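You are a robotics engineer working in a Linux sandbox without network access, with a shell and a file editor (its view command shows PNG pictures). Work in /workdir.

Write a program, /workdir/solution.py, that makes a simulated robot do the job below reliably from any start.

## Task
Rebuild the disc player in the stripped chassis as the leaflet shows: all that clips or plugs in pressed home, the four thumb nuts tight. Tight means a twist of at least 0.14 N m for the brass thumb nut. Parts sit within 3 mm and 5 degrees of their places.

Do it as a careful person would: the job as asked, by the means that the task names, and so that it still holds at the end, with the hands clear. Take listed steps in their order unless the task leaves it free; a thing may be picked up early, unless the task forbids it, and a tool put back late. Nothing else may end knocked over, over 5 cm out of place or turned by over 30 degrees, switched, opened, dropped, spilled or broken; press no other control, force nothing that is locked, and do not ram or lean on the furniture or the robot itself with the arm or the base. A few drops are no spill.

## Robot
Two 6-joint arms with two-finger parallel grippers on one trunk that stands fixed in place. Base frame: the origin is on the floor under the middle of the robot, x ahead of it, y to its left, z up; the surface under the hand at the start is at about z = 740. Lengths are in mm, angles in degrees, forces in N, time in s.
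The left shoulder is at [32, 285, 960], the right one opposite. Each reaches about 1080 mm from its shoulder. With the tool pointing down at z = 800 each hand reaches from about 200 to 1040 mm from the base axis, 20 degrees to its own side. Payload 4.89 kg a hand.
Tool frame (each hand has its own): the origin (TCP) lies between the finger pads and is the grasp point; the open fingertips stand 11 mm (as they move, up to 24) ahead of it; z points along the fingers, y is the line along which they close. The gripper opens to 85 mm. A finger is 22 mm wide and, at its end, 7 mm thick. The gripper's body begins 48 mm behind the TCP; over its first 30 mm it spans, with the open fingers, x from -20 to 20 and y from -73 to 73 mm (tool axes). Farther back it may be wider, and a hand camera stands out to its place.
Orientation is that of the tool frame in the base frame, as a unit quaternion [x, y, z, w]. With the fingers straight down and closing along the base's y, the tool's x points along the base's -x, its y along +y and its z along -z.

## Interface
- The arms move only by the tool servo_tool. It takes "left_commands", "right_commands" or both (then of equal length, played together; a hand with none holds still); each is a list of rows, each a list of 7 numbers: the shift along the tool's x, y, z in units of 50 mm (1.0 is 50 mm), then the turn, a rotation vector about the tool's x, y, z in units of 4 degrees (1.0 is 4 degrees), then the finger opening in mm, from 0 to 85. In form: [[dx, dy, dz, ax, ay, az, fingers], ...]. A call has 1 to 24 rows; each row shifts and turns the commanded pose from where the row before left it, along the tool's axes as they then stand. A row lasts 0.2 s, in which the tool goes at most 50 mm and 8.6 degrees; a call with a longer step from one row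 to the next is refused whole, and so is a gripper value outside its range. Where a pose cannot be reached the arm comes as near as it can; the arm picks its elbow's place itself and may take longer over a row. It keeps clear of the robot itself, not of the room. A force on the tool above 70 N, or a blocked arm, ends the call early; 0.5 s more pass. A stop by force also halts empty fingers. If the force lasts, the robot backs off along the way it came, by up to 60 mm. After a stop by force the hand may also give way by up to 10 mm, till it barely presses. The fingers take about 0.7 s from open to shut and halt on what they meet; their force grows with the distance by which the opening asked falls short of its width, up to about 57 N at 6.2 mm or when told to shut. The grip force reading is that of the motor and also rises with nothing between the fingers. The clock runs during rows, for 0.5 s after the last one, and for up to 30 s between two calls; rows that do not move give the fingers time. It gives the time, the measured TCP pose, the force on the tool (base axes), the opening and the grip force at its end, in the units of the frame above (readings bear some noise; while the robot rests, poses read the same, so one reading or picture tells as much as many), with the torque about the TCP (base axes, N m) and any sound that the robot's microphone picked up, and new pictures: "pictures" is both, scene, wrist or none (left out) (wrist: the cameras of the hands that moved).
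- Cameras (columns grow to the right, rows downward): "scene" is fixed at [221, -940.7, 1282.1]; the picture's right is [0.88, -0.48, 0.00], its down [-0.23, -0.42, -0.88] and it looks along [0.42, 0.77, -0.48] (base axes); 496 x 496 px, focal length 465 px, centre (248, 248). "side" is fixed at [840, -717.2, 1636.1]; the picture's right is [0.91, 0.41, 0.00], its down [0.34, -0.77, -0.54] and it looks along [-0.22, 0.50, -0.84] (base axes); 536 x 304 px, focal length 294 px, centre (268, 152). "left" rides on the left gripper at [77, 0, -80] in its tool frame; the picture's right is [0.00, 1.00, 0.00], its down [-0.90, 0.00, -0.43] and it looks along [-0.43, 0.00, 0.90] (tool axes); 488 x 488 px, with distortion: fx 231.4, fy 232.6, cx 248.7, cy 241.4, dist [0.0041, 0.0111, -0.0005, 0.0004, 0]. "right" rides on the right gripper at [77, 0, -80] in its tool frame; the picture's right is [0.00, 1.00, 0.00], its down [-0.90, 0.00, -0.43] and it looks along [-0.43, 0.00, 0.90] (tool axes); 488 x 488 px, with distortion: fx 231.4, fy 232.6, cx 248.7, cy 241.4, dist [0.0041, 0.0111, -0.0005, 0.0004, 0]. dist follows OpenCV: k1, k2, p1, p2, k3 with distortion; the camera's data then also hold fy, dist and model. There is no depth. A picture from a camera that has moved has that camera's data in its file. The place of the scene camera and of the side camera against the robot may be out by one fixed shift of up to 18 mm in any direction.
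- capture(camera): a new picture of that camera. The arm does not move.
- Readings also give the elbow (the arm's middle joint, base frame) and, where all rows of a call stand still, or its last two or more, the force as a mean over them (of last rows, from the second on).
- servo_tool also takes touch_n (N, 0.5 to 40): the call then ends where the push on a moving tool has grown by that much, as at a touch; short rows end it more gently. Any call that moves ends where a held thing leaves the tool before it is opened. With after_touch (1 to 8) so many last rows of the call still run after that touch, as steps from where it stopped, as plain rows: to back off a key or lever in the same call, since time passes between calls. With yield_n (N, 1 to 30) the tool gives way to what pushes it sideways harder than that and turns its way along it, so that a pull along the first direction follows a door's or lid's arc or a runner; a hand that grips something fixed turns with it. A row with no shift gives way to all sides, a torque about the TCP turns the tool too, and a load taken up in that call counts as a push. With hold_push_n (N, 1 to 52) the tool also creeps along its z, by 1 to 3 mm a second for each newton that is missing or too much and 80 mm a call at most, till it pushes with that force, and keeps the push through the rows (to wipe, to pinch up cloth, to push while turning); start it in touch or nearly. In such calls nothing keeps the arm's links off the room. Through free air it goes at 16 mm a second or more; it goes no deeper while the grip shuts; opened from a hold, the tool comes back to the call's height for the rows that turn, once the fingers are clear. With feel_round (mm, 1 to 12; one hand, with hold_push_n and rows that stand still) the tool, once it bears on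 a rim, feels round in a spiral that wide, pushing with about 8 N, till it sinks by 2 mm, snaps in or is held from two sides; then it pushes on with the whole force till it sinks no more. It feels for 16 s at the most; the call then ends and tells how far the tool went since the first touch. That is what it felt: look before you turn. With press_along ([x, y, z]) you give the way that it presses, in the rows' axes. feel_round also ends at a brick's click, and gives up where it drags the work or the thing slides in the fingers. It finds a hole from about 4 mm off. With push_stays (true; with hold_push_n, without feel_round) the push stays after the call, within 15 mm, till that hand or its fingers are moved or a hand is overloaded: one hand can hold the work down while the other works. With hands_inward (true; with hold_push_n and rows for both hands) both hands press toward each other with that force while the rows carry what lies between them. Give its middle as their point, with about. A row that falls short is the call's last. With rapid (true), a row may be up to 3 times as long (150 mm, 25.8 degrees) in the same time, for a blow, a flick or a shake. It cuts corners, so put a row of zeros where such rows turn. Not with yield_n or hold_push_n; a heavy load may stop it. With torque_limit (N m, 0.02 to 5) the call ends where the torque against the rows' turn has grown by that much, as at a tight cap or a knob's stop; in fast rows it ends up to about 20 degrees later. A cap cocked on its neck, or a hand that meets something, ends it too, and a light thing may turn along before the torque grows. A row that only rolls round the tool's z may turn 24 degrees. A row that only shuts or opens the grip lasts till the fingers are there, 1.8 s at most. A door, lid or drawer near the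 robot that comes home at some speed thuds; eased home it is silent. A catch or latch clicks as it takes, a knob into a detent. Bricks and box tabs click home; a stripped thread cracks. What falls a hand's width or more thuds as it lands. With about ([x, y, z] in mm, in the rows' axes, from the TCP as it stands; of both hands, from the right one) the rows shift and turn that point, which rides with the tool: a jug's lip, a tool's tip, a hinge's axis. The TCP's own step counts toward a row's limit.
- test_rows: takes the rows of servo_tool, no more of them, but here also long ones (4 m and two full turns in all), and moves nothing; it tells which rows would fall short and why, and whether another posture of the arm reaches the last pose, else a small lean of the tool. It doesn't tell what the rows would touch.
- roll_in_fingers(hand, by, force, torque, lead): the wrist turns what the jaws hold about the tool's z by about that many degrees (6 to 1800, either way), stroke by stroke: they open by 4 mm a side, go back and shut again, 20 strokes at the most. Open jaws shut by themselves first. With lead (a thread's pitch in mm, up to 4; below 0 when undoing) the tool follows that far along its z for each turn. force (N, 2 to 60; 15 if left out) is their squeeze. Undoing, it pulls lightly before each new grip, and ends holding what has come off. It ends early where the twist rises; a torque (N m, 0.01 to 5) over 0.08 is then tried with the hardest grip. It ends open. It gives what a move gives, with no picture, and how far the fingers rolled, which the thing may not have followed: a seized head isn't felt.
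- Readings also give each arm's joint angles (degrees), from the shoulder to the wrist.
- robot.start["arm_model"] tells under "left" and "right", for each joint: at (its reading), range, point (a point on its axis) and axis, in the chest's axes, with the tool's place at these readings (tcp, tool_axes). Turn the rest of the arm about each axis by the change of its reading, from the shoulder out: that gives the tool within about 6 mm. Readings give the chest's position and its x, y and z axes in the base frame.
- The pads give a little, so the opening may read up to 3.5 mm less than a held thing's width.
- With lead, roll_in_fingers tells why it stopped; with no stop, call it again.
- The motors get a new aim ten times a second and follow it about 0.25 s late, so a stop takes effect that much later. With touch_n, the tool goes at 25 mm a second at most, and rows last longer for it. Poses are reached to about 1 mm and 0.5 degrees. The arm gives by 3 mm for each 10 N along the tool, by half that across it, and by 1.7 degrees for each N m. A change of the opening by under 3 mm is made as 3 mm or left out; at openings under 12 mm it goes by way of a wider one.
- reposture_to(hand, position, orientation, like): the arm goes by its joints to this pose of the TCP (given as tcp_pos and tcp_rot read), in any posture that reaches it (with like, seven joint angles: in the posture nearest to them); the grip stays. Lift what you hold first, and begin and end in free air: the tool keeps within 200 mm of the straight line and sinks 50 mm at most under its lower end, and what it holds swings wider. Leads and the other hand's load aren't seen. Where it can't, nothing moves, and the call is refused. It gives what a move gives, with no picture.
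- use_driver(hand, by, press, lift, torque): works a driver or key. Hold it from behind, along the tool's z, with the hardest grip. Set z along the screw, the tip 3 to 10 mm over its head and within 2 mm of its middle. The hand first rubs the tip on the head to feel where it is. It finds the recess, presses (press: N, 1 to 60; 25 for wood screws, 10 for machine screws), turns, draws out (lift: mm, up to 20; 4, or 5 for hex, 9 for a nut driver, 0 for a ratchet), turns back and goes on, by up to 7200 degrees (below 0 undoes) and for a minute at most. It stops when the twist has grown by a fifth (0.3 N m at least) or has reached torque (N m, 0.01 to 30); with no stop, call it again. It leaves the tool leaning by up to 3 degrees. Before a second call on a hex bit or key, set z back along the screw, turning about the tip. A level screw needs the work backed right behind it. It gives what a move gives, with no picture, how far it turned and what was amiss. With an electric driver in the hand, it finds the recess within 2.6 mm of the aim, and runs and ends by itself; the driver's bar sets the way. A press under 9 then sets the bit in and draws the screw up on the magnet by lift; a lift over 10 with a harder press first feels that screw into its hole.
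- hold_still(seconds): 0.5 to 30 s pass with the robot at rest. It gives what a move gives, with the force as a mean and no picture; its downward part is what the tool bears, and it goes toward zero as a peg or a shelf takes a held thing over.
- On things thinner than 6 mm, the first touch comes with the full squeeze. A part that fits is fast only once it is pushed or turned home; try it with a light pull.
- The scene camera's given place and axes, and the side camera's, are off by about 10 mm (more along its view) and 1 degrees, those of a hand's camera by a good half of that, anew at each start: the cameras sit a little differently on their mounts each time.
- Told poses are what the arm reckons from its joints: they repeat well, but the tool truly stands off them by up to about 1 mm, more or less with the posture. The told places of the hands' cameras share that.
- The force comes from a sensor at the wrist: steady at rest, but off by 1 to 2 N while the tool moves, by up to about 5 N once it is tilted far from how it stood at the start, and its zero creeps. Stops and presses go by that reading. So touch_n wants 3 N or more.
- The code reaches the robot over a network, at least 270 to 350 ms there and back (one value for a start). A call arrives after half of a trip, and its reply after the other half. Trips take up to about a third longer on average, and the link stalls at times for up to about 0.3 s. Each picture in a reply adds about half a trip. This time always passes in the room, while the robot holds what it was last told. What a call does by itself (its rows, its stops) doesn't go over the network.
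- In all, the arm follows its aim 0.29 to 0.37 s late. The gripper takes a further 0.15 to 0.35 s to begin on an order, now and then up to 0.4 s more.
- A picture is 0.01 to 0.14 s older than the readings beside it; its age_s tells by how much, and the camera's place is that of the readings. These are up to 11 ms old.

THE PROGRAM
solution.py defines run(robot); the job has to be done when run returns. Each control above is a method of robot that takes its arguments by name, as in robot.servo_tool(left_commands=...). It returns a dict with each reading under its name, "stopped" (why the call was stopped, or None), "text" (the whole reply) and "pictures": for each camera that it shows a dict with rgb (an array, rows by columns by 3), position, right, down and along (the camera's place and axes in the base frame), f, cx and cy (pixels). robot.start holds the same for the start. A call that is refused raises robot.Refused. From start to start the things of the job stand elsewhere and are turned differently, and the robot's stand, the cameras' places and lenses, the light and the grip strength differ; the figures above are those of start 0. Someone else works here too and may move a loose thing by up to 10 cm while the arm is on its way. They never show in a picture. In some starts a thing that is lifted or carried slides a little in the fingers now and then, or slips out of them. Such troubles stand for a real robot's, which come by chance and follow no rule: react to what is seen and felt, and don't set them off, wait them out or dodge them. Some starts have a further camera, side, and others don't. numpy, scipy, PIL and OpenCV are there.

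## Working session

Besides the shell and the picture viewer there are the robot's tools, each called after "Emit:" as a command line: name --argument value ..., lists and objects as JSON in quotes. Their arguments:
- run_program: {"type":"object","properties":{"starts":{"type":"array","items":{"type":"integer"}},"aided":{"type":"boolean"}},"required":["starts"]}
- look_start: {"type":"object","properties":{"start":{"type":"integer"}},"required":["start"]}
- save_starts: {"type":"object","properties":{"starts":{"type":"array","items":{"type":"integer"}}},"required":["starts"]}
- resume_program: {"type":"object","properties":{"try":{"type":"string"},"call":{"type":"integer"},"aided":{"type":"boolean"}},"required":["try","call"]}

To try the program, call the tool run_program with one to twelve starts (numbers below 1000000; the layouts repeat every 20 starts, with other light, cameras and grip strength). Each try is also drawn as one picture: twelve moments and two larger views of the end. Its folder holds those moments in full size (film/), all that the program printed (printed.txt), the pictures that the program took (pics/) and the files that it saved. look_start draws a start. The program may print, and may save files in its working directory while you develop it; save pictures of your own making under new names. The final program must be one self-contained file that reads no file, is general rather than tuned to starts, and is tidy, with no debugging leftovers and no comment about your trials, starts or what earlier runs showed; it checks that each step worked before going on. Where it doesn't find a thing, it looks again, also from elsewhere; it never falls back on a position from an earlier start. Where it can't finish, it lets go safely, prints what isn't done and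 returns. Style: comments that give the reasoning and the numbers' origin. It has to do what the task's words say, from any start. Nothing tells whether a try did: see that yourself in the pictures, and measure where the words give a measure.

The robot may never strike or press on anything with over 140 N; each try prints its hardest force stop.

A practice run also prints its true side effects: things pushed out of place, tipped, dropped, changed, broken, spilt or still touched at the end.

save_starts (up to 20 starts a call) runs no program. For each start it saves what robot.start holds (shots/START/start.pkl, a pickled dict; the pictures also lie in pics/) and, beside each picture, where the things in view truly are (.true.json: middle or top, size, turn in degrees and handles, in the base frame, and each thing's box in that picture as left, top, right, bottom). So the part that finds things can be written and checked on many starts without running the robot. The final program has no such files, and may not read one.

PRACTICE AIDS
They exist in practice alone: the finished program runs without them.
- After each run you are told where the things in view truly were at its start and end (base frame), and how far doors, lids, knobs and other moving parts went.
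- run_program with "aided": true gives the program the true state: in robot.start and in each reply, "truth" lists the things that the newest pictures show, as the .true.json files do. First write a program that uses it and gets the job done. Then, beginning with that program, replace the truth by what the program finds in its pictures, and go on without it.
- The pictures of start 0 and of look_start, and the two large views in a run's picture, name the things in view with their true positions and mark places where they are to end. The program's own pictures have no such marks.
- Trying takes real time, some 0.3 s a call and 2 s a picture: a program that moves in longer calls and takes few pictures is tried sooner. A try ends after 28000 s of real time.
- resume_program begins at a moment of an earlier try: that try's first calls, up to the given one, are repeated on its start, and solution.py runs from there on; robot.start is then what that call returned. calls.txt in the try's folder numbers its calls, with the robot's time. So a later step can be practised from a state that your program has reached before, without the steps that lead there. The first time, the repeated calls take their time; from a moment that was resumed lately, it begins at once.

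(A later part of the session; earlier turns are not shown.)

```bash
cd /workdir && cat src/bb_kinds.py src/f_workplace.py
```

```text
# ---------------------------------------------------------------------------------------------
# The kinds of part: how each may lie, how it is held and how it goes in
# ---------------------------------------------------------------------------------------------

@dataclass(eq=False)
class Grip:
    tool: np.ndarray  # the tool's pose in the part's frame
    width: float = 0
    cost: float = 0
    seats: bool = False  # whether the part may be put in with it, or only be turned over
    short: float = 0  # how far over its goal the part is let go, since the fingers cannot follow
    spare: float = 0  # how much less deep it still holds


def grips(tip, closings, width, along=-Z, cost=0, seats=True, short=0, aside=(), spare=3):
    """Grips with the fingertips at this point and the fingers along this direction, that close
    along one of these lines; the camera may be on either side. Where room is short, the
    fingers may also stand aside by one of these distances."""
    along, found = unit(np.array(along, float)), []
    for closing, offset in itertools.product(closings, (0, *aside)):
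        centre = tip - along * fingertip(width) + offset * np.cross(closing, along)
        for line in (closing, -closing):
            tool = pose(centre, np.c_[np.cross(line, along), line, along])
            found.append(Grip(tool, width, cost + abs(offset) / 8, seats, short, spare))
    return found


turning_grips = functools.partial(grips, seats=False)


@dataclass(eq=False)
class Kind:
    name: str
    solid: Solid
    side: int  # where it is looked for first: 1 left of the chassis, -1 right of it, 0 behind
    rests: list  # how it may lie: (rotation, the turn about z after which it looks the same)
    grips: list
    entry: float  # how far over its seat it first meets its pegs, studs or guides
    catch: float = 0  # how far over its seat its clips or its thread hold it up; 0: it has none
    top: tuple = ()  # where the shut fingers press it, and the lines along which they may close
    twins: list = ()  # turns about its middle after which it fits its seat as before
    spin: object = None  # the axis of a round part
    leans: tuple = ()  # by how much it may lean across the mat's edge
    bases: tuple = (-8, 0)  # it lies on the bench or on the mat
    falls: list = ()  # how else it may lie after a fall

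    def alike(self, place):
        """This pose and its twins."""
        middle = pose(self.solid.centre)
        return [place] + [place @ middle @ twin @ inverse(middle) for twin in self.twins]

    def nearest(self, place, other):
        """Of all the poses that look like place, the one that is turned most nearly like other."""
        poses = self.alike(place)
        if self.spin is not None:
            axis = other[:3, :3] @ self.spin
            poses = [pose(each[:3, 3], (swing(axis, each[:3, :3] @ self.spin) @ other)[:3, :3])
                     for each in poses]
        return min(poses, key=lambda each: apart(each, other)[1])

    def spun(self, place, step, ahead=X):
        """This pose, its twins and, for a round part, their turns about its axis. The first turn
        has its x downward or, if the axis stands nearly upright, ahead."""
        if self.spin is None:
            return self.alike(place)
        poses = []
        for each in self.alike(place):
            toward = each[:3, :3].T @ (ahead if abs(each[2, :3] @ self.spin) > 0.97 else -Z)
            phase = np.degrees(np.arctan2(toward @ np.cross(self.spin, X), toward @ X))
            poses += [each @ turn(self.spin, phase + k) for k in np.arange(0, 360, step)]
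        return poses

    def tumbled(self, place):
        """A round part at the same spot with its axis in all directions, 45 degrees apart."""
        axes = [axis for axis in itertools.product((1.0, 0.0, -1.0), repeat=3) if any(axis)]
        return [pose(apply(place, self.solid.centre)) @ swing(Z, axis) @ pose(-self.solid.centre)
                for axis in unit(np.array(axes[:13 if self.twins else 26]))]

    def mistakes(self, place):
        """This pose and those most easily taken for it from afar: end for end, or for the fuse,
        a cap's length along."""
        if self.solid is FUSE:
            return [place @ shift(0, along, 0) for along in (0, -6, 6)]
        if self.twins:
            return [place]
        middle, upward = pose(self.solid.centre), np.argmax(place[2, :3] ** 2 / self.solid.size)
        axis = X if self.spin is Z else (X, Y, Z)[upward]
        return [place, place @ middle @ turn(axis, 180) @ inverse(middle)]

    def settled(self, place, mat):
        """The pose laid flat on the nearest surface, or None if it is too far from that."""
        ups = [place[:3, :3] @ rest[2, :3] for rest, _ in (*self.rests, *self.falls)]
        if self.spin is not None:
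            axis = place[:3, :3] @ self.spin
            ups = [np.sign(axis[2]) * axis] * (self.spin is Z) + [unit(Z - axis * axis[2])]
        up = max(ups, key=lambda each: each[2])
        middle = pose(apply(place, self.solid.centre))
        flat = middle @ swing(up, Z) @ inverse(middle) @ place
        drop = min(np.add(self.bases + DECKS, mat - self.solid.bottom(flat)), key=abs)
        return moved(flat, drop * Z) if angle(up, Z) < 10 and abs(drop) < 3 else None

    def apart(self, a, b):
        middle = pose(self.solid.centre)
        return apart(self.nearest(a, b) @ middle, b @ middle)


ALL_ROUND = [turn(Z, degrees)[:3, 0] for degrees in range(0, 180, 15)]
HALF_TURN = turn(Z, 180)
UPRIGHT, ON_A_SIDE = [(LEVEL, 360)], [(turn(X, 90), 360), (turn(X, -90), 360)]
# A part that lies on its side is taken with the fingers at 45 degrees, a corner of each pad
# 1 mm over the ground: when the part stands up, they lean as far the other way. Fingers that
# lean by 20 degrees (0.36) suit a part that leans, or lies close by a wall.
# The large parts come first: once they are found, no piece of them can pass for a small one.
KINDS = {kind.name: kind for kind in [
    Kind("front panel", PANEL, 0, UPRIGHT,
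         grips((0, 0, 30), [X], 10)
         + sum((turning_grips((way * 4, y, 23), [Z], 46, way * X, cost=abs(y) / 100)
                for way in (-1, 1) for y in (-90, -45, 45, 90)), []),
         entry=44, top=((0, 0, 46), [X, Y]), bases=(0,),
         falls=[(turn(Z, -25) @ turn(Y, roll), 50) for roll in (-90, 90)]),  # it keeps its heading
    Kind("drive", DRIVE, 1, UPRIGHT, grips((0, 0, 15.5), ALL_ROUND, 28.3), entry=17),
    Kind("decoder board", DECODER, -1, UPRIGHT, grips((0, 0, 12), ALL_ROUND, 20),
         entry=6.5, catch=1.5, top=((0, 0, 27.6), ALL_ROUND)),
    Kind("mains board", MAINS, 1, UPRIGHT,
         grips((3.9, 0, 11), [Y], 26.2) + grips((3.9, 0, 11), [X], 27.4),
         entry=6.5, catch=1.5, top=((3.9, 0, 27.3), ALL_ROUND)),
    Kind("display", DISPLAY, -1, UPRIGHT + [(turn(Y, 90), 360)],
         grips((-3.9, 0, 23), [X], 9.4, aside=(-24, 24))
         + grips((-9.6, 0, 14.4), [Y], 71.6, (1, 0, -1), short=10)
         + turning_grips((-1.8, 0, 22.2), [Z], 20.3, X, aside=(-20, 20))
         + turning_grips((-6.5, 0, 18), [Z], 36, -X, aside=(-38, -18, 18, 38))
         + sum((turning_grips((-2.5, way * 38, 18), [Z], 36, (-1, -way * 0.6, 0), cost=5)
                for way in (-1, 1)), []),
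         entry=20.4, top=((0, 0, 36), [Y]), leans=(10,), falls=[(turn(Y, -90), 360)]),
    Kind("clamp bridge", BRIDGE, -1, [(LEVEL, 180)],
         grips((0, 0, 5), [X], 31.8) + grips((0, 0, 9), ALL_ROUND, 31.8, cost=0.7)
         + turning_grips((5.5, 0, 8.8), [Y], 31.8, (0.3, 0, -1)),
         entry=7.5, catch=2.5, top=((0, 0, 14), ALL_ROUND), twins=[HALF_TURN], leans=(8, 18, 30)),
    Kind("cooler", COOLER, -1, [(LEVEL, 180), (turn(Y, 90), 360)],
         grips((0, 0, 9), [Y], 30) + grips((0, 0, 9), [X], 28, cost=0.5)
         + turning_grips((0, 0, 11), [Y], 30, (0.36, 0, -1))
         + turning_grips((0, 0, 11), [X], 28, (0, 0.36, -1))
         + turning_grips((3, 0, 11.5), [Y], 30, (1, 0, -1), cost=1)
         + turning_grips((5, 0, 7), [Y], 54, (1, 0, 1), cost=1),
         entry=6.7, catch=1.5, top=((0, 0, 21), [X, Y]), twins=[HALF_TURN], leans=(18,),
         falls=[(turn(Y, 180), 180)]),
    Kind("switch", SWITCH, 1, UPRIGHT + ON_A_SIDE + [(turn(Y, -90), 360)],
         grips((-18.5, 0, 9), [Y], 23.6) + grips((-18.5, 0, 16), [Y], 23.6, cost=0.5)
         + turning_grips((-17, 0, 13), [Y], 23.6, (0.36, 0, -1))
         + turning_grips((-4, 0, 10), [Y], 37.8, (-1, 0, -1), cost=1)
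         + turning_grips((-4, 0, 17), [Y], 37.8, (-1, 0, 1), cost=1)
         + turning_grips((-1.5, 0, 10), [Y], 37.8, (1, 0, -1), cost=2)
         + sum((turning_grips((0, 0, 16), [Y], 37.8, (way * 0.36, 0, -1))
                + turning_grips((0, way * 23.5, 15), [X], 10.5, (0, -way * 0.36, -1), cost=1)
                + turning_grips((0, way * 13, 24), [X], 10.5, (0, -way, -1), cost=2)
                + turning_grips((0, way * 26.5, 17), [X], 10.5, (0, way * 0.36, -1), cost=1)
                for way in (-1, 1)), []),
         entry=30.2, leans=(20,),
         falls=[(turn(Y, -164), 360), (turn(Y, 180), 360), (turn(Y, 90), 360)]),
    Kind("tuner", TUNER, -1, UPRIGHT + ON_A_SIDE,
         grips((-3, 0, 23.5), [Y], 11.6)  # held by its ends it would pivot on the socket's rim
         + sum((turning_grips((4.5, way * 3, 10.2), [X], 51, (0, -way, -1))
                + turning_grips((0, way * 3, 13), [X], 42, (0, -way, 1), cost=1)
                + turning_grips((4.5, way * 3, 18), [X], 51, way * Y) for way in (-1, 1)), [])
         + turning_grips((0, 0, 14), [Y], 11.6, (-1, 0, -1), cost=1),
         entry=6.6, catch=4, top=((0, 0, 26.6), [X, Y]), leans=(15,), bases=(-8, 0, 1.4),
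         falls=[(turn(Y, 180), 360), (turn(Y, -90), 360)]),
    Kind("thumb nut", NUT, -1, [(LEVEL, 0), (turn(X, 180), 0), (turn(X, 90), 360)],
         grips((0, 0, 4.6), [Y], 19.2, short=3.8)  # any lower, they would meet the drive's bar
         + turning_grips((0, 0, 8.5), [Y], 19.2) + turning_grips((5, 0, 5), [Y], 19.2)
         + turning_grips((0.8, 0, 5.5), [Y], 19.2, (1, 0, -1), short=3)
         + turning_grips((5, 0, 5.2), [Y], 19.2, (1, 0, 1), short=3.5)
         + turning_grips((3, 0, 6.4), [Z], 12.8, X, aside=(-6, 6)),
         entry=10, catch=5.3, spin=Z, leans=(30,)),
    Kind("damper", DAMPER, 1, [(LEVEL, 0), (turn(X, 90), 180)],
         grips((0, 0, 3), [Y], 16, aside=(5, 8))
         + grips((1, 0, 4.5), [Y], 16, (0.36, 0, -1), cost=0.5)
         + turning_grips((6, 0, 5.5), [Y], 16, (0.27, 0, -1))
         + turning_grips((4, 0, 6), [Y], 16, X, aside=(6,))
         + turning_grips((-0.8, 0, 4), [Y], 16, (1, 0, -1), short=4.5)
         + turning_grips((3, 0, 12.5), [Y], 16, (1, 0, 0.36))
         + turning_grips((3, 0, 15), [Y], 16, (1, 0, 0.36), cost=1)
         + turning_grips((5, 0, 6), [Z], 12, X, aside=(-6, 6))
         + turning_grips((-1, 0, 6), [Z], 12, X, cost=1, aside=(-6, 6)),
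         entry=29, twins=[turn(X, 180)], spin=Z, leans=(30,)),
    Kind("fuse", FUSE, 1, [(LEVEL, 180)],
         # Held by the upper half of its ends, it dips into its clips before the pads land on them.
         grips((0, 0, 0), [Y], 32, short=2.7, aside=(5, 8), spare=0.7)
         + turning_grips((10, 0, -1.5), [Y], 32, cost=2, spare=0.7)
         + turning_grips((0, 0, -2), [X], 5.8, aside=(8, 16, 19, 22), spare=0.7)
         + turning_grips((0, 19, -1), [X], 5.8, (0, 0.2, -1), cost=2.5, spare=0),
         entry=7, catch=3, top=((0, 0, 2.8), [Y]), twins=[HALF_TURN], spin=Y, leans=(15,),
         bases=(-8, 0, 8)),
]}


@dataclass
class Step:
    name: str
    carrier: str  # what the part sits on
    seat: tuple  # where, in the carrier's frame


# The leaflet's steps in their order.
STEPS = [
    Step("decoder board", "chassis", (12, -128, 22.9)),
    Step("mains board", "chassis", (8, 138, 22.9)),
    Step("switch", "chassis", (98.8, 138.1, 29.2)),
    Step("fuse", "mains board", (-40, 0, 10.6)),
    Step("tuner", "decoder board", (6.35, -31, 9.3)),
    Step("cooler", "decoder board", (-38, 2, 4.8)),
    *(Step("damper", "chassis", (*stud, FLOOR)) for stud in STUDS),
    Step("drive", "chassis", (8, 8, 27)),
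    *(Step("thumb nut", "chassis", (*stud, 34)) for stud in STUDS),
    Step("clamp bridge", "drive", (0, 0, 23.5)),
    Step("display", "chassis", (-70, -116, FLOOR)),
    Step("front panel", "chassis", (-91, 0, FLOOR)),
]
# ---------------------------------------------------------------------------------------------
# The workplace as the program knows it, and ways through it
# ---------------------------------------------------------------------------------------------

CRUISE = 80  # height of the lowest point on long ways: the finished player is 65 mm high


@dataclass(eq=False)
class Part:
    kind: Kind
    place: object = None  # its pose; None while it has not been found
    home: bool = False

    @contextlib.contextmanager
    def supposed_at(self, place):
        """For planning a move ahead."""
        lying, self.place = self.place, place
        yield
        self.place = lying


def gap(tool, opening, things, limit, load=None):
    """The room left round the hand and its load (solid, pose in the tool), up to limit."""
    moving = [(hand(round(opening)), tool)] + ([(load[0], tool @ load[1])] if load else [])
    for one, other in itertools.product(moving, things):
        limit = clearance(one, other, limit)
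        if limit < -2:
            break
    return limit


class Workplace:
    def __init__(self):
        # The frame is where the chassis stood at first; the chassis itself is loose and may shift.
        self.frame = self.chassis = shift(650, 0, BENCH + MAT_THICKNESS)  # until it has been seen
        self.leaflet = LEAFLET_PLACE
        self.parts = [Part(KINDS[step.name]) for step in STEPS]
        self.misses, self.decoys, self.still_hands = [], [], []

    def note_miss(self, part):
        """What has thrice passed for a part from afar, but not from near by, is something else."""
        self.misses.append(part.place)
        if sum(part.kind.apart(part.place, place)[0] < 10 for place in self.misses) >= 3:
            self.decoys.append((part.kind.solid, part.place))

    def fixtures(self):
        return ([(solid, self.frame) for solid in (GROUND, HOLDERS, FURNITURE)]
                + [(CHASSIS, self.chassis), (LEAFLET, self.frame @ self.leaflet)])

    @contextlib.contextmanager
    def hand_at(self, tool, opening):
        """Counts one hand among the things, while the other one works beside it."""
        self.still_hands = [(hand(round(opening)), tool)]
        try:
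            yield
        finally:
            self.still_hands = []

    def move_chassis(self, place):
        for part in self.parts:
            if part.home:
                part.place = place @ inverse(self.chassis) @ part.place
        self.chassis = place

    def things(self, but=()):
        """All that is known to be there, as (solid, pose); the ground comes first."""
        parts = [(part.kind.solid, part.place) for part in self.parts
                 if part.place is not None and part not in but]
        return self.fixtures() + self.still_hands + parts

    def free_spot(self, side, but, rank=0):
        """The point on one half of the mat that has the most room round it; with a rank, the
        next best ones that lie elsewhere."""
        grid = itertools.product(range(-70, 161, 15), range(240, 391, 15))
        spots = apply(self.frame, [(x, side * y, 12) for x, y in grid])
        room = np.min([solid.distance(apply(inverse(place), spots))
                       for solid, place in self.things(but)[1:]], axis=0)
        # An open hand needs 90 mm, and the arms move most freely 650 mm ahead.
        merit = np.minimum(room, 90) - np.abs(spots[:, 0] - 650) / 20
        for _ in range(rank):
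            merit[np.linalg.norm(spots - spots[merit.argmax()], axis=1) < 70] = -np.inf
        return spots[merit.argmax()] - 12 * Z

    def reaches(self, arm, tool):
        """Whether the arm gets to this pose with its links clear of the furniture."""
        joints = arm.joints(tool)
        if joints is None:
            return False
        _, balls = arm.chain(joints)
        return all((solid.distance(apply(inverse(place), balls[:, :3])) >= balls[:, 3] + 8).all()
                   for solid, place in self.fixtures())

    def free(self, arm, tool, opening, things, room, load=None):
        """Whether the arm gets to this pose with so much room round the hand and its load."""
        return self.reaches(arm, tool) and gap(tool, opening, things, room, load) >= room

    def sweeps_clear(self, tool, *openings):
        """Whether the fingers can go from one opening to the other here, and catch on nothing."""
        between = np.arange(*sorted(openings), 10)[1:]
        return all(gap(tool, opening, self.things(), 1) >= 1 for opening in between)

    def aloft(self, arm, tool, load, height):
        """The pose lifted till all of hand and load is this far over the mat."""
        moving = [(hand(40), tool)] + ([(load[0], tool @ load[1])] if load else [])
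        lowest = min(solid.bottom(place) for solid, place in moving)
        lifted = moved(tool, Z * max(0, self.frame[2, 3] + height - lowest))
        inward = unit((arm.root - tool[:3, 3]) * (1, 1, 0))
        for distance in (0, 30, 60):  # far out, the arm has to draw in to get up
            if arm.joints(moved(lifted, inward * distance)) is not None:
                return moved(lifted, inward * distance)
        return lifted

    def route(self, arm, start, goal, *conditions):
        """Poses that lead from start to goal in free air, or None. Near the shelf the arm may
        have to go round by the middle of its half of the mat."""
        way = self.leg(arm, start, goal, *conditions)
        if way is None:
            hub = self.frame @ shift(40, arm.sign * 220, 190) @ DOWN
            there = self.leg(arm, start, hub, *conditions)
            on = there and self.leg(arm, hub, goal, *conditions)
            way = on and there + on
        return way

    def leg(self, arm, start, goal, opening, things, load=None):
        """Up, over and down. The middle part runs evenly in the joints, which keeps it inside
        their ranges."""
        near = apart(start, goal)[0] < 130
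        for height, room in [(0, 12)] * int(near) + [(CRUISE, 2), (CRUISE + 70, 2)]:
            up, over = (self.aloft(arm, end, load, height) for end in (start, goal))
            ends = arm.joints(up), arm.joints(over)
            if ends[0] is None or ends[1] is None:
                continue
            count = int(max(apart(up, over)[0] / 42, np.abs(ends[1] - ends[0]).max() / 7.5)) + 1
            middle = [arm.chain(joints)[0] for joints in np.linspace(*ends, count + 1)[1:-1]]
            halves = [a @ twist(step_of(inverse(a) @ b) * share)
                      for a, b in ((start, up), (over, goal)) if apart(a, b)[0] > 1
                      for share in (0.3, 0.6, 1.0)]
            if all(self.free(arm, each, opening, things, room, load) for each in halves + middle):
                # The arm lags its aim by about 0.3 s; a second row at a corner keeps it square.
                return ([up, up] * int(apart(start, up)[0] > 1) + middle
                        + [over, over] * int(apart(over, goal)[0] > 1) + [goal])
        return None
```

```bash
cd /workdir && cat src/g_looking.py src/j_job.py
```

```text
# ---------------------------------------------------------------------------------------------
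# Looking round: the chassis, the cameras' seats and the loose parts
# ---------------------------------------------------------------------------------------------

# Where loose parts are looked for, in the player's frame: left of the chassis, right, behind.
AREAS = {1: ((-340, 130), (300, 530)), -1: ((-340, -530), (300, -130)), 0: ((90, -280), (240, 320))}


def missing(parts):
    return [part for part in parts if part.place is None]


class Looking:
    def __init__(self, robot):
        self.robot, self.room = robot, Workplace()
        self.arms = {arm.sign: arm for arm in (Arm(robot, "left"), Arm(robot, "right"))}
        self.active = None

    def travel(self, arm, goal, jaw=None, load=None, but=(), look=False):
        """Takes an arm to a pose through free air. But for a handover, only one arm at a time is
        over the bench."""
        if self.active not in (None, arm) and not self.room.still_hands:
            self.park(self.active)
        self.active = arm
        opening = arm.opening if jaw is None else jaw
        if not all(self.room.sweeps_clear(each, arm.opening, opening) for each in (arm.aim, goal)):
            self.travel(arm, self.room.aloft(arm, arm.aim, None, CRUISE))
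            arm.move([], jaw, rest=1)
        way = self.room.route(arm, arm.aim, goal, min(opening, 85), self.room.things(but), load)
        if way is None:
            raise Trouble("no free way for the arm")
        if load:  # it comes down by feel, since things may have been moved
            arrived = (arm.move(way[:-1], stride=30)
                       and arm.move([goal], stride=5, rest=1, look=look, touch_n=12))
        else:
            arrived = arm.move(way, jaw, rest=1, look=look)
        if not arrived:
            raise Trouble("the arm was stopped on its way")

    def can_go(self, arm, tool, jaw, room):
        """Whether the empty hand has a way to this pose, and so much room round it there."""
        things = self.room.things()
        return (self.room.free(arm, tool, jaw, things, room)
                and self.room.route(arm, arm.aim, tool, jaw, things) is not None)

    def park(self, arm):
        self.active = None
        self.travel(arm, shift(400, arm.sign * 330, 1000) @ DOWN)
        self.active = None

    def look_from(self, arm, camera, yaw=0, tilt=12, jaw=85):
        """A view with the camera at or near this point of the player's frame, or None.

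        The camera looks 25 degrees toward the fingers, so a tool tilted by 12 degrees sees what
        lies under it best; where that is too far out, the tool leans the other way."""
        frame = self.room.frame
        options = itertools.product((0, -12, -24, -36), (0, -30, -60, -90, 30), (0, -30, -60, -90))
        for lean, dx, dy in sorted(options, key=lambda each: np.hypot(*each[1:]) - 2 * each[0]):
            tool = frame @ turn(Z, yaw) @ turn(Y, tilt + lean) @ DOWN
            spot = apply(frame, np.add(camera, (dx, arm.sign * dy, 0)))
            tool = moved(tool, spot - (tool @ arm.eye.on_tool)[:3, 3])
            if self.can_go(arm, tool, jaw, 8):
                self.travel(arm, tool, jaw, look=True)
                return arm.view()
        return None

    def look_at(self, arm, point, offsets, height=200, tilt=12):
        """Views from a height over the mat, at these level offsets from a point."""
        x, y, _ = apply(inverse(self.room.frame), point)
        views = [self.look_from(arm, (x + dx, y + dy, height), tilt=tilt) for dx, dy in offsets]
        return [view for view in views if view]

    def get_bearings(self, arm):
        """Finds the chassis and corrects the arm's camera by it. Returns the views taken."""
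        start = self.robot.start
        views = [View(start["pictures"][arm.side], arm.eye, start[arm.side + "_opening"])]
        for x, y in ((590, 60), (500, 0), (680, 0), (590, 200)):  # where both arms can work
            self.travel(arm, shift(x, arm.sign * y, BENCH + 300) @ DOWN, 85, look=True)
            views.append(arm.view())
            find_fingers(arm.eye, views[-2:])
            frame, worth = find_chassis(views[-1:])
            if worth > 0.24:  # a chassis scores over 0.3
                break
        else:
            raise Trouble("the chassis was not found")
        self.room.frame = self.room.chassis = frame
        for x, y, yaw, tilt, jaw in ((-90, 20, 0, 0, 60), (-20, 160, -75, 0, 25),
                                     (0, -30, 75, 0, 85), (-140, 120, 0, -12, 85)):
            views.append(self.look_from(arm, (x, arm.sign * y, 200), arm.sign * yaw, tilt, jaw))
        views = [view for view in views[1:] if view]
        self.room.frame = self.room.chassis = calibrate(arm.eye, views, frame)[0]
        find_cast(arm.eye, views, self.room.frame)
        return views

    def overview(self, arm, place):
        """Two views of a place from in front and above."""
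        return self.look_at(arm, place[:3, 3], [(-110, -110), (-110, 110)], tilt=0)

    def see_chassis(self, arm):
        """Finds the chassis anew from above, in case it has been shifted."""
        room = self.room
        views = self.look_at(arm, room.chassis[:3, 3], [(-60, -60), (-60, 60)], 260)
        parts = [(part.kind.solid, inverse(room.chassis) @ part.place)
                 for part in room.parts if part.home]
        for guess in (room.chassis, find_chassis(views)[0]) if views else ():
            place, worth = fit_chassis(guess, views, (14, 6), parts)
            if worth > 0.3:
                room.move_chassis(place)
                break

    def sweep(self, arm, height=220, offset=0):
        """Views that show each spot on an arm's side of the bench from two places or more."""
        stations = [(-240, 270), (-100, 270), (40, 270), (110, 120 + 40 * arm.sign), (180, 270),
                    (180, 400), (40, 400), (-100, 400), (-240, 400)]
        return self.look_at(arm, self.room.frame[:3, 3],
                            [(x + offset, arm.sign * (y - offset)) for x, y in stations], height)

    def find(self, parts, views, area, fallen=False, hints=()):
        """Looks for these parts in an area of the player's frame and near the hinted poses, and
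        notes those that show. For the bench the chassis is blanked out of the pictures; if they
        may have fallen, its inside is searched as well, and they may lie askew."""
        if not views:
            return
        room, hiders = self.room, [(LEAFLET, self.room.frame @ self.room.leaflet)]
        outside = Relief(views, room.frame, area, hiders + [(CHASSIS, room.chassis)])
        ways = [(outside, on_the_bench)]
        if fallen:
            whole = Relief(views, room.frame, area, hiders)
            ways += [(whole, in_the_chassis), (whole, askew)]
        for kind in KINDS.values():
            wanted = [part for part in missing(parts) if part.kind is kind]
            if not wanted:
                continue
            things = [each for each in room.things() if each[0] not in (GROUND, FURNITURE)]
            covers = [each for each in things if each[0] is not HOLDERS]
            lists = [candidates(kind, [*kind.rests, *kind.falls * fallen], relief,
                                stances(kind, relief, relief.heights(covers)), len(wanted) + 8)
                     for relief, stances in ways]
            found = search(kind, len(wanted), lists + [[hints]], views, things + room.decoys)
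            for part, place in zip(wanted, found):
                part.place = place

    def look_round(self, parts, point, hints=()):
        """Looks for these parts within 130 mm of a point: a thing is moved by 100 mm at most.
        The panel's two ends show together only from farther off."""
        x, y, _ = apply(inverse(self.room.frame), point)
        scale = 1.7 if missing(parts)[0].kind.solid is PANEL else 1
        offsets = scale * np.array([(-70, -35), (-70, 35), (50, 60), (50, -60)])
        views = self.look_at(self.arms[1 if y > 0 else -1], point, offsets, scale * 200)
        self.find(parts, views, ((x - 130, y - 130), (x + 130, y + 130)), True, hints)

    def look_along(self, parts, side, height):
        self.find(parts, self.sweep(self.arms[side], height, 35), AREAS[side], True)

    def searches(self, parts, height):
        """Looks for these parts that together cover the bench, from other places than the
        survey's. Each is a function, to be called while a part is still missing."""
        points = [(130, 130, 0), (130, -90, 0), (0, 90, 0), (0, -90, 0), (-190, 0, 0)]
        return ([functools.partial(self.look_along, parts, side, height) for side in self.arms]
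                + [functools.partial(self.look_round, parts, point)
                   for point in apply(self.room.frame, points)])

    def survey(self):
        """Finds the chassis, the leaflet and the loose parts."""
        room, swept = self.room, {0: []}
        self.park(self.arms[-1])
        for side, arm in self.arms.items():
            swept[0] += self.get_bearings(arm)
            swept[side] = self.sweep(arm)
        for side in self.arms:  # a sweep's rear and inner views show what is behind the chassis
            for view in swept[side]:
                x, y, _ = apply(inverse(room.frame), view.camera[:3, 3])
                if x - side * y / 2 > -130:
                    swept[0].append(view)
        leaflet, worth = find_leaflet(swept[0], room.frame)
        if worth > 0.4:
            room.leaflet = inverse(room.frame) @ leaflet
        for side in (0, 1, -1):
            expected = [part for part in room.parts if part.kind.side == side]
            self.find(expected, swept[side], AREAS[side])
        for side in (1, -1):
            if missing(room.parts):
                self.find(room.parts, swept[side], AREAS[side])
        for look in self.searches(room.parts, 170):
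            if missing(room.parts):
                look()
# ---------------------------------------------------------------------------------------------
# The job
# ---------------------------------------------------------------------------------------------

class Job(Fitting):
    plan_in_hand = None

    def loose(self, step):
        return [part for part in self.room.parts if part.kind.name == step.name and not part.home]

    def choose(self, step, shunned):
        """The best next move for a step: a part of its kind to the seat, or else to a place
        from which it can get there. Shallower grips, a second hand and shoving come last."""
        kind = KINDS[step.name]
        loose = [part for part in self.loose(step) if part.place is not None]
        seats = [Goal(place, 0, "seat") for place in kind.spun(self.seat(step), 30)
                 if kind.solid is not FUSE or place[2, 2] > 0.99]
        plans = [self.plan(part, seats, shunned) for part in loose]
        for shallower, rank in itertools.product((0, 0.7, 1.5, 3), range(3)):
            for part in () if any(plans) else loose:
                goals = self.resting_places(part, rank)
                plans.append(self.way_round(part, goals, seats, shunned, shallower))
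        return (cheapest(plans)
                or cheapest(self.plan_handover(part, seats, shunned) for part in loose)
                or cheapest(map(self.plan_shove, loose)))

    def way_round(self, part, goals, seats, *conditions):
        """The best move to one of these resting places from which the part can go on to its
        seat, at once or by way of a better resting place. None if there is none."""
        while plan := self.plan(part, goals, *conditions):
            goal = plan.goal
            better = [each for each in goals if each.cost < goal.cost]
            with part.supposed_at(goal.place):
                if self.plan(part, seats) or self.way_round(part, better, seats):
                    break
            goals = [each for each in goals if max(part.kind.apart(each.place, goal.place)) > 1]
        return plan

    def move_part(self, step, plan):
        if plan.goal.kind == "shove":
            return self.shove(plan)
        self.take(plan)
        if plan.goal.kind == "hand":
            self.hand_over(plan)
        if plan.goal.kind == "mat":
            self.put_down(plan, plan.goal.place, plan.grip.short)
        elif plan.goal.kind == "holder":
            plan.part.place = self.insert(step, plan) @ plan.hold
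            self.let_go(plan)
        else:
            self.put_in(step, plan)

    def put_back(self, plan):
        """Sets a held part down where it was taken, or else on a free piece of the mat."""
        solid = plan.part.kind.solid
        spot = self.room.free_spot(plan.arm.sign, but=[plan.part])
        foot = *apply(plan.start, solid.centre)[:2], solid.bottom(plan.start)
        for place in (plan.start, moved(plan.start, spot - foot)):
            try:
                return self.put_down(plan, place, 0)
            except Lost:
                raise
            except Trouble:
                self.draw_back(plan.arm)
        raise Stuck("it cannot be set down")

    def recover(self, plan, lost):
        """Frees the hand after a failed move, and sees where the part and the chassis are now."""
        arm, part, carried = plan.arm, plan.part, plan.hold is not None
        if carried and lost:
            arm.move([], rest=4)  # fingers that have lost their hold need this long to shut
        if carried and arm.opening > 1.5:
            with contextlib.suppress(Lost):
                self.draw_back(arm)
                self.put_back(plan)
            lost = plan.hold is not None
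        spot = (arm.tool if plan.hold is not None or part.place is None else part.place)[:3, 3]
        plan.hold = None
        self.draw_back(arm)
        with contextlib.suppress(Trouble):
            self.see_chassis(arm)
        if lost:
            hints, part.place = [] if part.place is None else [part.place], None
            with contextlib.suppress(Trouble):
                self.look_round([part], spot, hints)

    def draw_back(self, arm):
        """Takes the hand out of any tight place, by the way it came."""
        if arm is self.active and arm.tool[2, 3] < self.room.frame[2, 3] + 110:
            arm.move([back(arm.aim, 30)], stride=5, touch_n=20)

    def look_anew(self, step, shunned):
        """With no move in sight: seeks the step's parts all over, and returns the first plan that
        comes of it. A find that cannot be moved may be something else, so the search goes on."""
        loose = self.loose(step)
        for look in self.searches(loose, 170) + self.searches(loose, 260):
            for part in loose:
                part.place = None
            with contextlib.suppress(Trouble):
                look()
            if plan := self.choose(step, shunned):
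                return plan
        raise Stuck("it was not found, or cannot be taken as it lies")

    def attempt(self, step, plan):
        """Has a close look at the plan's part, and moves it if the plan still suits."""
        part, kind = plan.part, plan.part.kind
        if kind.solid is PANEL:  # its far ends need the chassis's yaw to 0.2 degrees
            self.see_chassis(plan.arm)
        suits = self.close_look(plan)
        part.home = not kind.catch and max(kind.apart(part.place, self.seat(step))) < 2.5
        if suits and not part.home:
            self.move_part(step, plan)

    def carry_out(self, step):
        """Tries a step until it is done. Turning a part over may take three moves by itself."""
        shunned = []
        for _ in range(20):
            plan = self.plan_in_hand = self.choose(step, shunned) or self.look_anew(step, shunned)
            try:
                self.attempt(step, plan)
            except Trouble as trouble:
                print(f"{step.name}: {trouble}")
                shunned.append(plan.tool)
                self.recover(plan, isinstance(trouble, Lost))
            if plan.part.home:
                return
        raise Stuck("it failed too often")

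    def work(self):
        self.survey()
        for step in STEPS:
            self.carry_out(step)

    def leave(self):
        """Sets down whatever is still held, and takes the hands away."""
        plan, arm = self.plan_in_hand, self.active
        if plan and plan.hold is not None:
            with contextlib.suppress(Trouble):
                arm.lower(max(arm.tool[2, 3] - BENCH, 1), 4)
            self.let_go(plan)
        if arm:
            try:
                self.park(arm)
            except Trouble:
                arm.move([moved(arm.aim, 100 * Z)], stride=5, touch_n=15)


def run(robot):
    job = Job(robot)
    for stage in (job.work, job.leave):
        try:
            stage()
        except Exception as reason:  # whatever it is, the hand has to let go and the end be told
            print(f"Gave up: {reason}.")
    left = [part.kind.name for part in job.room.parts if not part.home]
    print("Not done: " + ", ".join(left) if left else "The player is rebuilt.")
```

```bash
cd /workdir && cat src/d_search.py
```

```text
# ---------------------------------------------------------------------------------------------
# Searching: where on the bench do several pictures agree with a part's outline and colours?
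# ---------------------------------------------------------------------------------------------

# Each material's usual tone (see View.tones) and its spread, measured under many lights.
TONES = {
    "mat": ((0, 0.01, 0), (0.25, 0.08, 0.04)),
    "wood": ((0, 0.81, 0.06), (0.3, 0.16, 0.05)),
    "green": ((-0.5, 0.28, 0.33), (0.35, 0.2, 0.17)),
    "brown": ((-0.35, 1.1, 0), (0.35, 0.4, 0.07)),
    "yellow": ((0, 1.17, 0.29), (0.4, 0.35, 0.12)),
    "brass": ((-0.35, 1.45, 0.28), (0.45, 0.45, 0.15)),
    "blue": ((-0.45, -0.5, -0.03), (0.35, 0.22, 0.06)),
    "black": ((-0.75, 0.25, -0.05), (0.35, 0.14, 0.06)),
    "glass": ((-1.1, 0.25, 0.05), (0.45, 0.4, 0.15)),
    "metal": ((0.05, 0.4, -0.01), (0.4, 0.25, 0.06)),
    "steel": ((0.15, 0.25, 0), (0.35, 0.12, 0.05)),
    "white": ((0.35, 0.4, 0), (0.25, 0.17, 0.05)),
    "red": ((-0.8, 1.1, -0.36), (0.45, 0.4, 0.15)),
    "hole": ((-1.2, 0.3, 0), (0.6, 0.7, 0.15)),
}


def tone_match(tones, material):
    """From -1, where a tone is that of the bare mat or bench, to 1 for the material's."""
    def likelihood(name):
        mean, width = np.float32(TONES[name])
        return (1 + (((tones - mean) / width) ** 2).sum(-1) / 4) ** -3.5 / width.prod()

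    own = likelihood(material)
    return 2 * own / (own + likelihood("mat") + likelihood("wood") + 1.5) - 1


def surface(solid, eye, count, margin=0):
    """Rays from an eye into the solid's box: the points they hit and the material there, and
    the points in the box that the other rays were aimed at."""
    shares = np.random.default_rng(0).uniform(-0.5, 0.5, (count, 3))
    aims = solid.centre + (solid.size + 2 * margin) * shares
    depth, piece, _ = solid.cast(eye, unit(aims - eye))
    hit = np.isfinite(depth)
    return eye + unit(aims - eye)[hit] * depth[hit, None], solid.material[piece[hit]], aims[~hit]


def likeness(solid, place, views, things):
    """How well the pictures show the solid's colours at this pose and not round it, -1 to 1.
    Small patches count for more than their share: it is they that tell a part's ends apart."""
    found, around = {}, []
    for view in views:
        local, hiders = inverse(view.camera) @ place, view.hiders(things)
        points, material, beside = surface(solid, inverse(local)[:3, 3], 700, 5)
        seen, beside = apply(local, points), apply(local, beside)
        shown = view.shows(seen, hiders)
        for name in set(material[shown]) & set(TONES):
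            tones = view.tones(seen[shown & (material == name)])
            found.setdefault(name, []).extend(tone_match(tones, name))
        # Only bare ground counts as what is round it, so these rays are followed to their end.
        standing = [each for each in hiders if each[0] is not GROUND]
        beside = beside[view.shows(1e3 * beside, standing)]
        if len(beside) and found:
            commonest = max(found, key=lambda name: len(found[name]))
            around.extend(tone_match(view.tones(beside), commonest))
    if not found:
        return 0.0
    own = np.average([np.mean(each) for each in found.values()],
                     weights=[len(each) ** 0.5 for each in found.values()])
    # Glare can spoil any colour, so it must not outvote the many edges of a large part.
    return max(own - (np.mean(np.maximum(around, 0)) if around else 0), -10 / solid.extent)


class Relief:
    """Edges and colours at each cell of a grid over the bench, level by level, as the mean of
    all views that see the cell. What really lies at a level agrees between views; the rest
    smears out. area holds the grid's corners in the frame, whose z is the mat's top."""

    LEVEL, SIDES, RIM = 4, 12, 40  # mm between levels; directions of edges; spare cells all round
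    BARRED = -15000  # less than a template's 122 points can make up

    def __init__(self, views, frame, area, things, cell=2):
        self.frame, self.corner, self.cell, self.cache = frame, np.array(area[0], float), cell, {}
        self.size = tuple(((np.array(area[1]) - area[0]) // cell).astype(int).tolist())
        self.cells = np.dstack(np.meshgrid(*map(np.arange, self.size))) * cell + self.corner
        self.maps = [self.flatten(view, things) for view in views]

    def flatten(self, view, things):
        """A view laid out on the mat's plane: edge direction (doubled, so that its sign drops
        out), tones, and whether the pixel is of use. Also the camera's place over that plane."""
        camera = inverse(self.frame) @ view.camera
        x, y = (start + self.cell * np.arange(-self.RIM, count + self.RIM, 0.5)
                for start, count in zip(self.corner, self.size))
        seen = apply(inverse(camera), np.dstack([*np.meshgrid(x, y), np.zeros((len(y), len(x)))]))
        pixels = view.project(seen)
        usable = (sample(view.bare(things), pixels / view.COARSE)
                  * view.inside(pixels, 2) * (seen[..., 2] > 30))
        tones = view.tones(seen)
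        gx, gy = (cv2.Sobel(tones, cv2.CV_32F, k, 1 - k) / 8 for k in (1, 0))
        edge = np.dstack([(gx * gx - gy * gy).sum(2), 2 * (gx * gy).sum(2)])
        strength = np.sqrt(np.linalg.norm(edge, axis=2, keepdims=True)) + 1e-6
        edge = cv2.GaussianBlur(edge / (strength * (strength + 0.06)), (0, 0), 1.0)
        layers = np.dstack([edge, tones, np.ones_like(usable)]) * usable[..., None]
        return np.ascontiguousarray(layers[::2, ::2], np.float32), camera[:3, 3]

    def layer(self, level, what):
        """The evidence at a level, in hundredths, for a material or an edge's direction."""
        if level not in self.cache:
            stack = []
            for layers, eye in self.maps:
                # A higher plane's picture is the mat's, shrunk toward the point under the camera.
                scale = eye[2] / max(eye[2] - level * self.LEVEL, 1)
                foot = (eye[:2] - self.corner) / self.cell
                stack.append(cv2.warpAffine(
                    layers, np.c_[scale * np.eye(2), foot * (1 - scale) + self.RIM], self.size,
                    flags=cv2.INTER_LINEAR | cv2.WARP_INVERSE_MAP))
            stack = np.array(stack)
            total, whole = stack.sum(0), stack[..., 5:] > 0.99
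            tones, count = np.sort(np.where(whole, stack[..., 2:5], 9), axis=0), whole.sum(0)[None]
            # The median of the views' tones leaves glare out.
            median = (np.take_along_axis(tones, np.maximum(count - 1, 0) // 2, 0)
                      + np.take_along_axis(tones, count // 2, 0))[0] / 2
            edge = total[..., :2] / (total[..., 5:] + 0.5)
            self.cache[level] = edge, median, count[0, ..., 0] > 0
        if (level, what) not in self.cache:
            edge, tones, seen = self.cache[level]
            if what in TONES:
                found = tone_match(tones, what) * seen
            else:
                phase = 2 * np.pi * what / self.SIDES
                found = edge @ np.float32([-np.cos(phase), -np.sin(phase)])
            self.cache[level, what] = np.rint(100 * found).astype(np.int16)
        return self.cache[level, what]

    def heights(self, things):
        """For each cell, the height of the topmost of these things; -inf where none lies."""
        spots = apply(self.frame, np.insert(self.cells, 2, 0, axis=2)).reshape(-1, 3)
        eye = apply(self.frame, (0, 0, 1e6))
        return 1e6 - first_hit(things, eye, unit(spots - eye)).reshape(self.cells.shape[:2])

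    def tally(self, mask, cells, wanted):
        """For each cell of the mask, the sum of the wanted evidence at these offsets (column,
        row, level) from it."""
        score = np.where(mask, 0, self.BARRED).astype(np.int16)
        (width, height), (rows, columns) = self.size, mask.shape
        for (i, j, level), what in zip(cells.astype(int).tolist(), wanted):
            if -columns < i < width and -rows < j < height:
                source = self.layer(level, what)[max(j, 0):j + rows, max(i, 0):i + columns]
                score[max(-j, 0):, max(-i, 0):][:source.shape[0], :source.shape[1]] += source
        return score

    def matches(self, solid, rest, period, stances, count):
        """The best poses of a solid that rests so, as (score, pose); it looks the same again
        after turning by period degrees. Each stance is a lean, the height of the solid's lowest
        point, and a mask of the cells where it may lie like that."""
        rest, found = rest @ pose(-solid.centre), []
        points, tangents, patches, materials = template(solid, rest)
        spots, hull = np.vstack([points, patches]), apply(rest, solid.creases(3)[0])
        # From one yaw to the next, the farthest point moves by little more than a cell.
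        arc = np.radians(period) * np.linalg.norm(spots[:, :2], axis=1).max()
        yaws = np.linspace(0, period, max(int(arc / self.cell / 1.3), 1), endpoint=False)
        for lean, base, mask in stances:
            left, top, columns, rows = cv2.boundingRect(mask.astype(np.uint8))
            for yaw in yaws if rows else ():
                turned = lean @ turn(Z, yaw)
                turned[2, 3] = base - (hull @ turned[2, :3]).min()
                cells = np.rint(apply(turned, spots) / (self.cell, self.cell, self.LEVEL))
                headings = np.arctan2(tangents @ turned[1, :3], tangents @ turned[0, :3])
                sides = np.rint(headings / np.pi * self.SIDES) % self.SIDES
                score = self.tally(mask[top:top + rows, left:left + columns],
                                   cells + (left, top, 0), sides.tolist() + materials)
                for _ in range(count):
                    _, best, _, (i, j) = cv2.minMaxLoc(score)
                    place = self.frame @ shift(*self.cells[top + j, left + i], 0) @ turned @ rest
                    found.append((best / 100 / len(points), place))
                    cv2.circle(score, (i, j), int(12 / self.cell), self.BARRED, -1)
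        return found


def template(solid, rest):
    """What shows from straight above: edge points with their tangents, and patches of colour."""
    random, eye = np.random.default_rng(0), apply(inverse(rest), (0.1, 0.2, 2000))
    points, tangents = solid.outline(eye, 1.5)
    few = np.resize(random.permutation(len(points)), 100)
    patches, material, _ = surface(solid, eye, 1500)
    groups = [np.flatnonzero(material == name) for name in TONES]
    shares = np.sqrt([len(group) for group in groups])
    some = np.concatenate([group[:round(22 * share / shares.sum())]
                           for group, share in zip(groups, shares)])
    return (apply(rest, points[few]), tangents[few] @ rest[:3, :3].T,
            apply(rest, patches[some]), material[some].tolist())


def best_views(views, solid, place, things, count):
    """The views that show most of the solid, and largest."""
    shares = np.random.default_rng(0).uniform(-0.4, 0.4, (24, 3))
    spots, ranked = apply(place, solid.centre + solid.size * shares), []
    for view in views:
        seen = apply(inverse(view.camera), spots)
        ranked.append(view.shows(seen, view.hiders(things)).mean() / np.linalg.norm(seen.mean(0)))
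    return [views[k] for k in np.argsort(ranked)[::-1][:count] if ranked[k] > 0.3 * max(ranked)]


def upright_at(solid, place):
    """A frame at the solid's middle with the base's axes, as seen from the solid's own."""
    return inverse(place) @ pose(apply(place, solid.centre))


def firmness(kind, place, views, things):
    """From 0 to 1: whether edges of its own hold a part at this pose against every motion.

    What merely resembles it borrows the edges of other things, or edges that all run one way or
    lie at one end. A true part's edges are worth 0.13 or more even for the least held motion."""
    # A motion that no edge tells is not held, unless it is a round part's spin.
    spin = np.r_[0, 0, 0, 0 * Z if kind.spin is None else kind.spin]
    found, expected = 1e-3 * np.outer(spin, spin), 1e-3 * np.eye(6)
    for view in views:
        edges = view.edges(kind.solid, place, things, 4)
        if len(edges):
            weight = edges.nearest(np.zeros(len(edges)), 1.2)[1]
            for thing in things:
                weight[edges.run_along(view.known_edges(*thing))] = 0
            found = found + (edges.slope.T * weight) @ edges.slope
            expected = expected + edges.slope.T @ edges.slope
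    return min(eigh(found, expected, eigvals_only=True)[0] / 0.13, 1)


def examine(kind, place, views, things):
    """Fits a rough pose to the views. Returns how much it then looks like the part, and the pose.
    What reaches into the chassis or another part is a piece of that, however like it looks."""
    solid = kind.solid
    views, lean = best_views(views, solid, place, things, 5), min(10, 400 / solid.extent)
    for _ in range(2):
        freedom = leeway(upright_at(solid, place), (2, 2, 2), (lean, lean, lean / 2))
        place, worth = fit(solid, place, views, freedom, things, reach=9)
    overlap = -min(clearance((solid, place), each, -2.5)
                   for each in things if each[0] not in (HOLDERS, LEAFLET))
    score = worth + 0.3 * likeness(solid, place, views, things) - 0.08 * (overlap - 2.5)
    return score * max(firmness(kind, place, views, things), 0.3), place


def jostle(kind, score, place, views, things):
    """Tries to better a doubtful find by fitting it from poses all round it."""
    solid = kind.solid
    for start in kind.tumbled(place) if kind.spin is Z else ():
        score, place = max((score, place), examine(kind, start, views, things), key=first)
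    for step in np.random.default_rng(0).normal(size=(12, 6)) if kind.spin is not Z else ():
        freedom = leeway(upright_at(solid, place), (4, 4, 3), [min(14, 400 / solid.extent)] * 3)
        start = place @ twist(freedom @ step)
        score, place = max((score, place), examine(kind, start, views, things), key=first)
    return score, place


def play(solid, place):
    """How far a pose that was found from afar may be off."""
    return leeway(upright_at(solid, place), (1.5, 1.5, 1), [min(4, 150 / solid.extent)] * 3)


def measure(solid, guesses, views, things):
    """Fits guesses to views from near by, and returns the best as (score, the fit's worth, pose).
    The first guess is the likeliest; another has to be clearly better."""
    tries = []
    for k, place in enumerate(guesses):
        for reach in (12, 5):
            place, worth = fit(solid, place, views, play(solid, place), things, reach)
        score = worth + 0.3 * likeness(solid, place, views, things) - 0.04 * bool(k)
        tries.append((score, worth, place))
    return max(tries, key=first)


def by_its_buttons(place, views, things):
    """The front panel's outline does not tell its face from its back, and little of a shift along
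    it. Its pale buttons settle both; where they do not show, they are on the side not seen."""
    spots = np.array([[(-5.02, y, z + dz) for y, z in BUTTONS] for dz in (0, -9, 9)])

    def pallor(place):
        found = []
        for view in views:
            local = inverse(view.camera) @ place
            seen = apply(local, spots)
            if unit(seen[0, 1]) @ local[:3, 0] > 0.3:
                middle, below, above = view.tones(seen)[..., 0]
                paler = np.clip(middle - np.maximum(below, above), 0, 0.6)
                found.extend(paler[view.shows(seen[0], view.hiders(things))] - 0.15)
        return sum(found)

    # If it stands, it may have been set down end for end; if it has fallen, it has only rolled.
    rolled_over = pose(2 * PANEL.centre) @ turn(Y, 180)
    ways = place, place @ (HALF_TURN if place[2, 2] > 0.9 else rolled_over)
    best = max((each @ shift(0, y, 0) for each in ways for y in sorted(range(-40, 41), key=abs)),
               key=pallor)
    return best if pallor(best) > 0.4 else max(ways, key=pallor)


def by_its_hole(place, views):
    """A nut's wheel fits the pictures either way round. Its dark hole tells where the boss is,
    since the hole's mouth stands 3.5 mm off the wheel on that side."""
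    bore = [radius * turn(Z, phase)[:3, 0] for radius in (0.8, 1.8) for phase in range(0, 360, 45)]

    def brightness(place):
        total = 0
        for view in views:
            local = inverse(view.camera) @ place
            mouth = NUT.size[2] * (local[:3, 3] @ local[:3, 2] < 0)
            total += view.tones(apply(local, bore + mouth * Z))[:, 0].sum()
        return total

    wheel = pose(NUT.middle[0])
    return min((place, place @ wheel @ turn(X, 180) @ inverse(wheel)), key=brightness)


def on_the_bench(kind, relief, heights):
    """The stances of a part outside the chassis; across the mat's edge it leans to the bench."""
    bare = np.isinf(heights)
    stances = [(LEVEL, base, bare) for base in kind.bases]
    for (axis, end), degrees in itertools.product(np.ndindex(2, 2), kind.leans):
        outward = (2 * end - 1) * (relief.cells[..., axis] - MAT[end, axis])
        astride = (outward > -4) & (outward < min(kind.solid.extent, 30) + 2)
        lean = turn(np.cross(Z, np.eye(3)[axis]), (2 * end - 1) * degrees)
        stances.append((lean, -MAT_THICKNESS, bare & astride))
    return stances


def in_the_chassis(kind, relief, heights):
    """The stances of a part that has dropped into the chassis. The panel stays on top of it."""
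    if kind.solid is PANEL:
        return [(turn(X, degrees), base, np.isfinite(heights))
                for degrees in (-4, 0, 4) for base in (40, 50, 59)]
    return [(LEVEL, deck, np.abs(heights - deck) < 4) for deck in DECKS]


def askew(kind, relief, heights):
    """The stances of a part that has come down with one end on something; a round one rolls off."""
    leans = itertools.product((X, Y), (-45, -30, -15, 15, 30, 45)) if kind.spin is None else ()
    return [(turn(axis, degrees), base, mask) for axis, degrees in leans
            for base, mask in ((0, np.isinf(heights)), (FLOOR, np.isfinite(heights)))]


def candidates(kind, rests, relief, stances, count):
    """Rough poses of a kind of part: a list for each of count spots, the likeliest first."""
    solid, found = kind.solid, []
    for rotation, period in rests:
        found += relief.matches(solid, rotation, period, stances, min(count, 7))
    spots, middles = [], np.zeros((0, 3))
    for score, place in sorted(found, key=first, reverse=True)[:1500]:
        gaps = np.linalg.norm(middles - apply(place, solid.centre), axis=1)
        if not len(gaps) or gaps.min() > max(12, 0.6 * solid.extent):
            if len(spots) < count and score > 0.1:
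                spots.append([(score, place)])
                middles = np.vstack([middles, apply(place, solid.centre)])
        else:
            spot = spots[gaps.argmin()]
            if (len(spot) < 4 and score > 0.75 * spot[0][0]
                    and all(kind.apart(place, other)[1] > 22 for _, other in spot)):
                spot.append((score, place))
    return [[place for _, place in spot] for spot in spots]


def search(kind, count, lists, views, things):
    """The poses, best first, at which the views show a part of this kind that is not among the
    things. The lists of candidates are gone through side by side, until count are certain.
    Parts score 0.3 to 0.85, and what merely resembles them 0.3 at most."""
    found, doubtful, known = [], [], [place for solid, place in things if solid is kind.solid]

    def scoring(least):
        kept = []
        for score, place in sorted(found, key=first, reverse=True):
            if score > least and all(kind.apart(place, other)[0] > 10 for other in known + kept):
                kept.append(place)
        return kept

    for rank, spots in enumerate(itertools.zip_longest(*lists)):
        if rank > count and len(scoring(0.36)) >= count:
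            break
        for spot in filter(None, spots):
            score, place = max((examine(kind, place, views, things) for place in spot), key=first)
            if score < 0.36:
                doubtful.append((score, place))
            elif score < 0.42 or angle(place[:3, 2], Z) > 10:
                found.append(jostle(kind, score, place, views, things))
            else:
                found.append((score, place))
    for score, place in sorted(doubtful, key=first, reverse=True)[:count + 4]:
        if score > 0.04 and len(scoring(0.36)) < count:
            found.append(jostle(kind, score, place, views, things))
    return [by_its_buttons(place, views, things) if kind.solid is PANEL else place
            for place in scoring(0.27)]


def find_chassis(views):
    """The chassis's rough pose, its open side toward the robot. Its mat lies on the bench."""
    within_reach = (320, -440), (1000, 440)
    relief = Relief(views, shift(0, 0, BENCH + MAT_THICKNESS), within_reach, [], cell=4)
    anywhere = [(LEVEL, CHASSIS.low[:, 2].min(), np.ones(relief.cells.shape[:2], bool))]
    _, place = max((relief.matches(CHASSIS, turn(Z, yaw), 0, anywhere, 1)[0]
                    for yaw in np.arange(-12, 13, 1.5)), key=first)
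    return fit_chassis(place, views, (10, 6))
```

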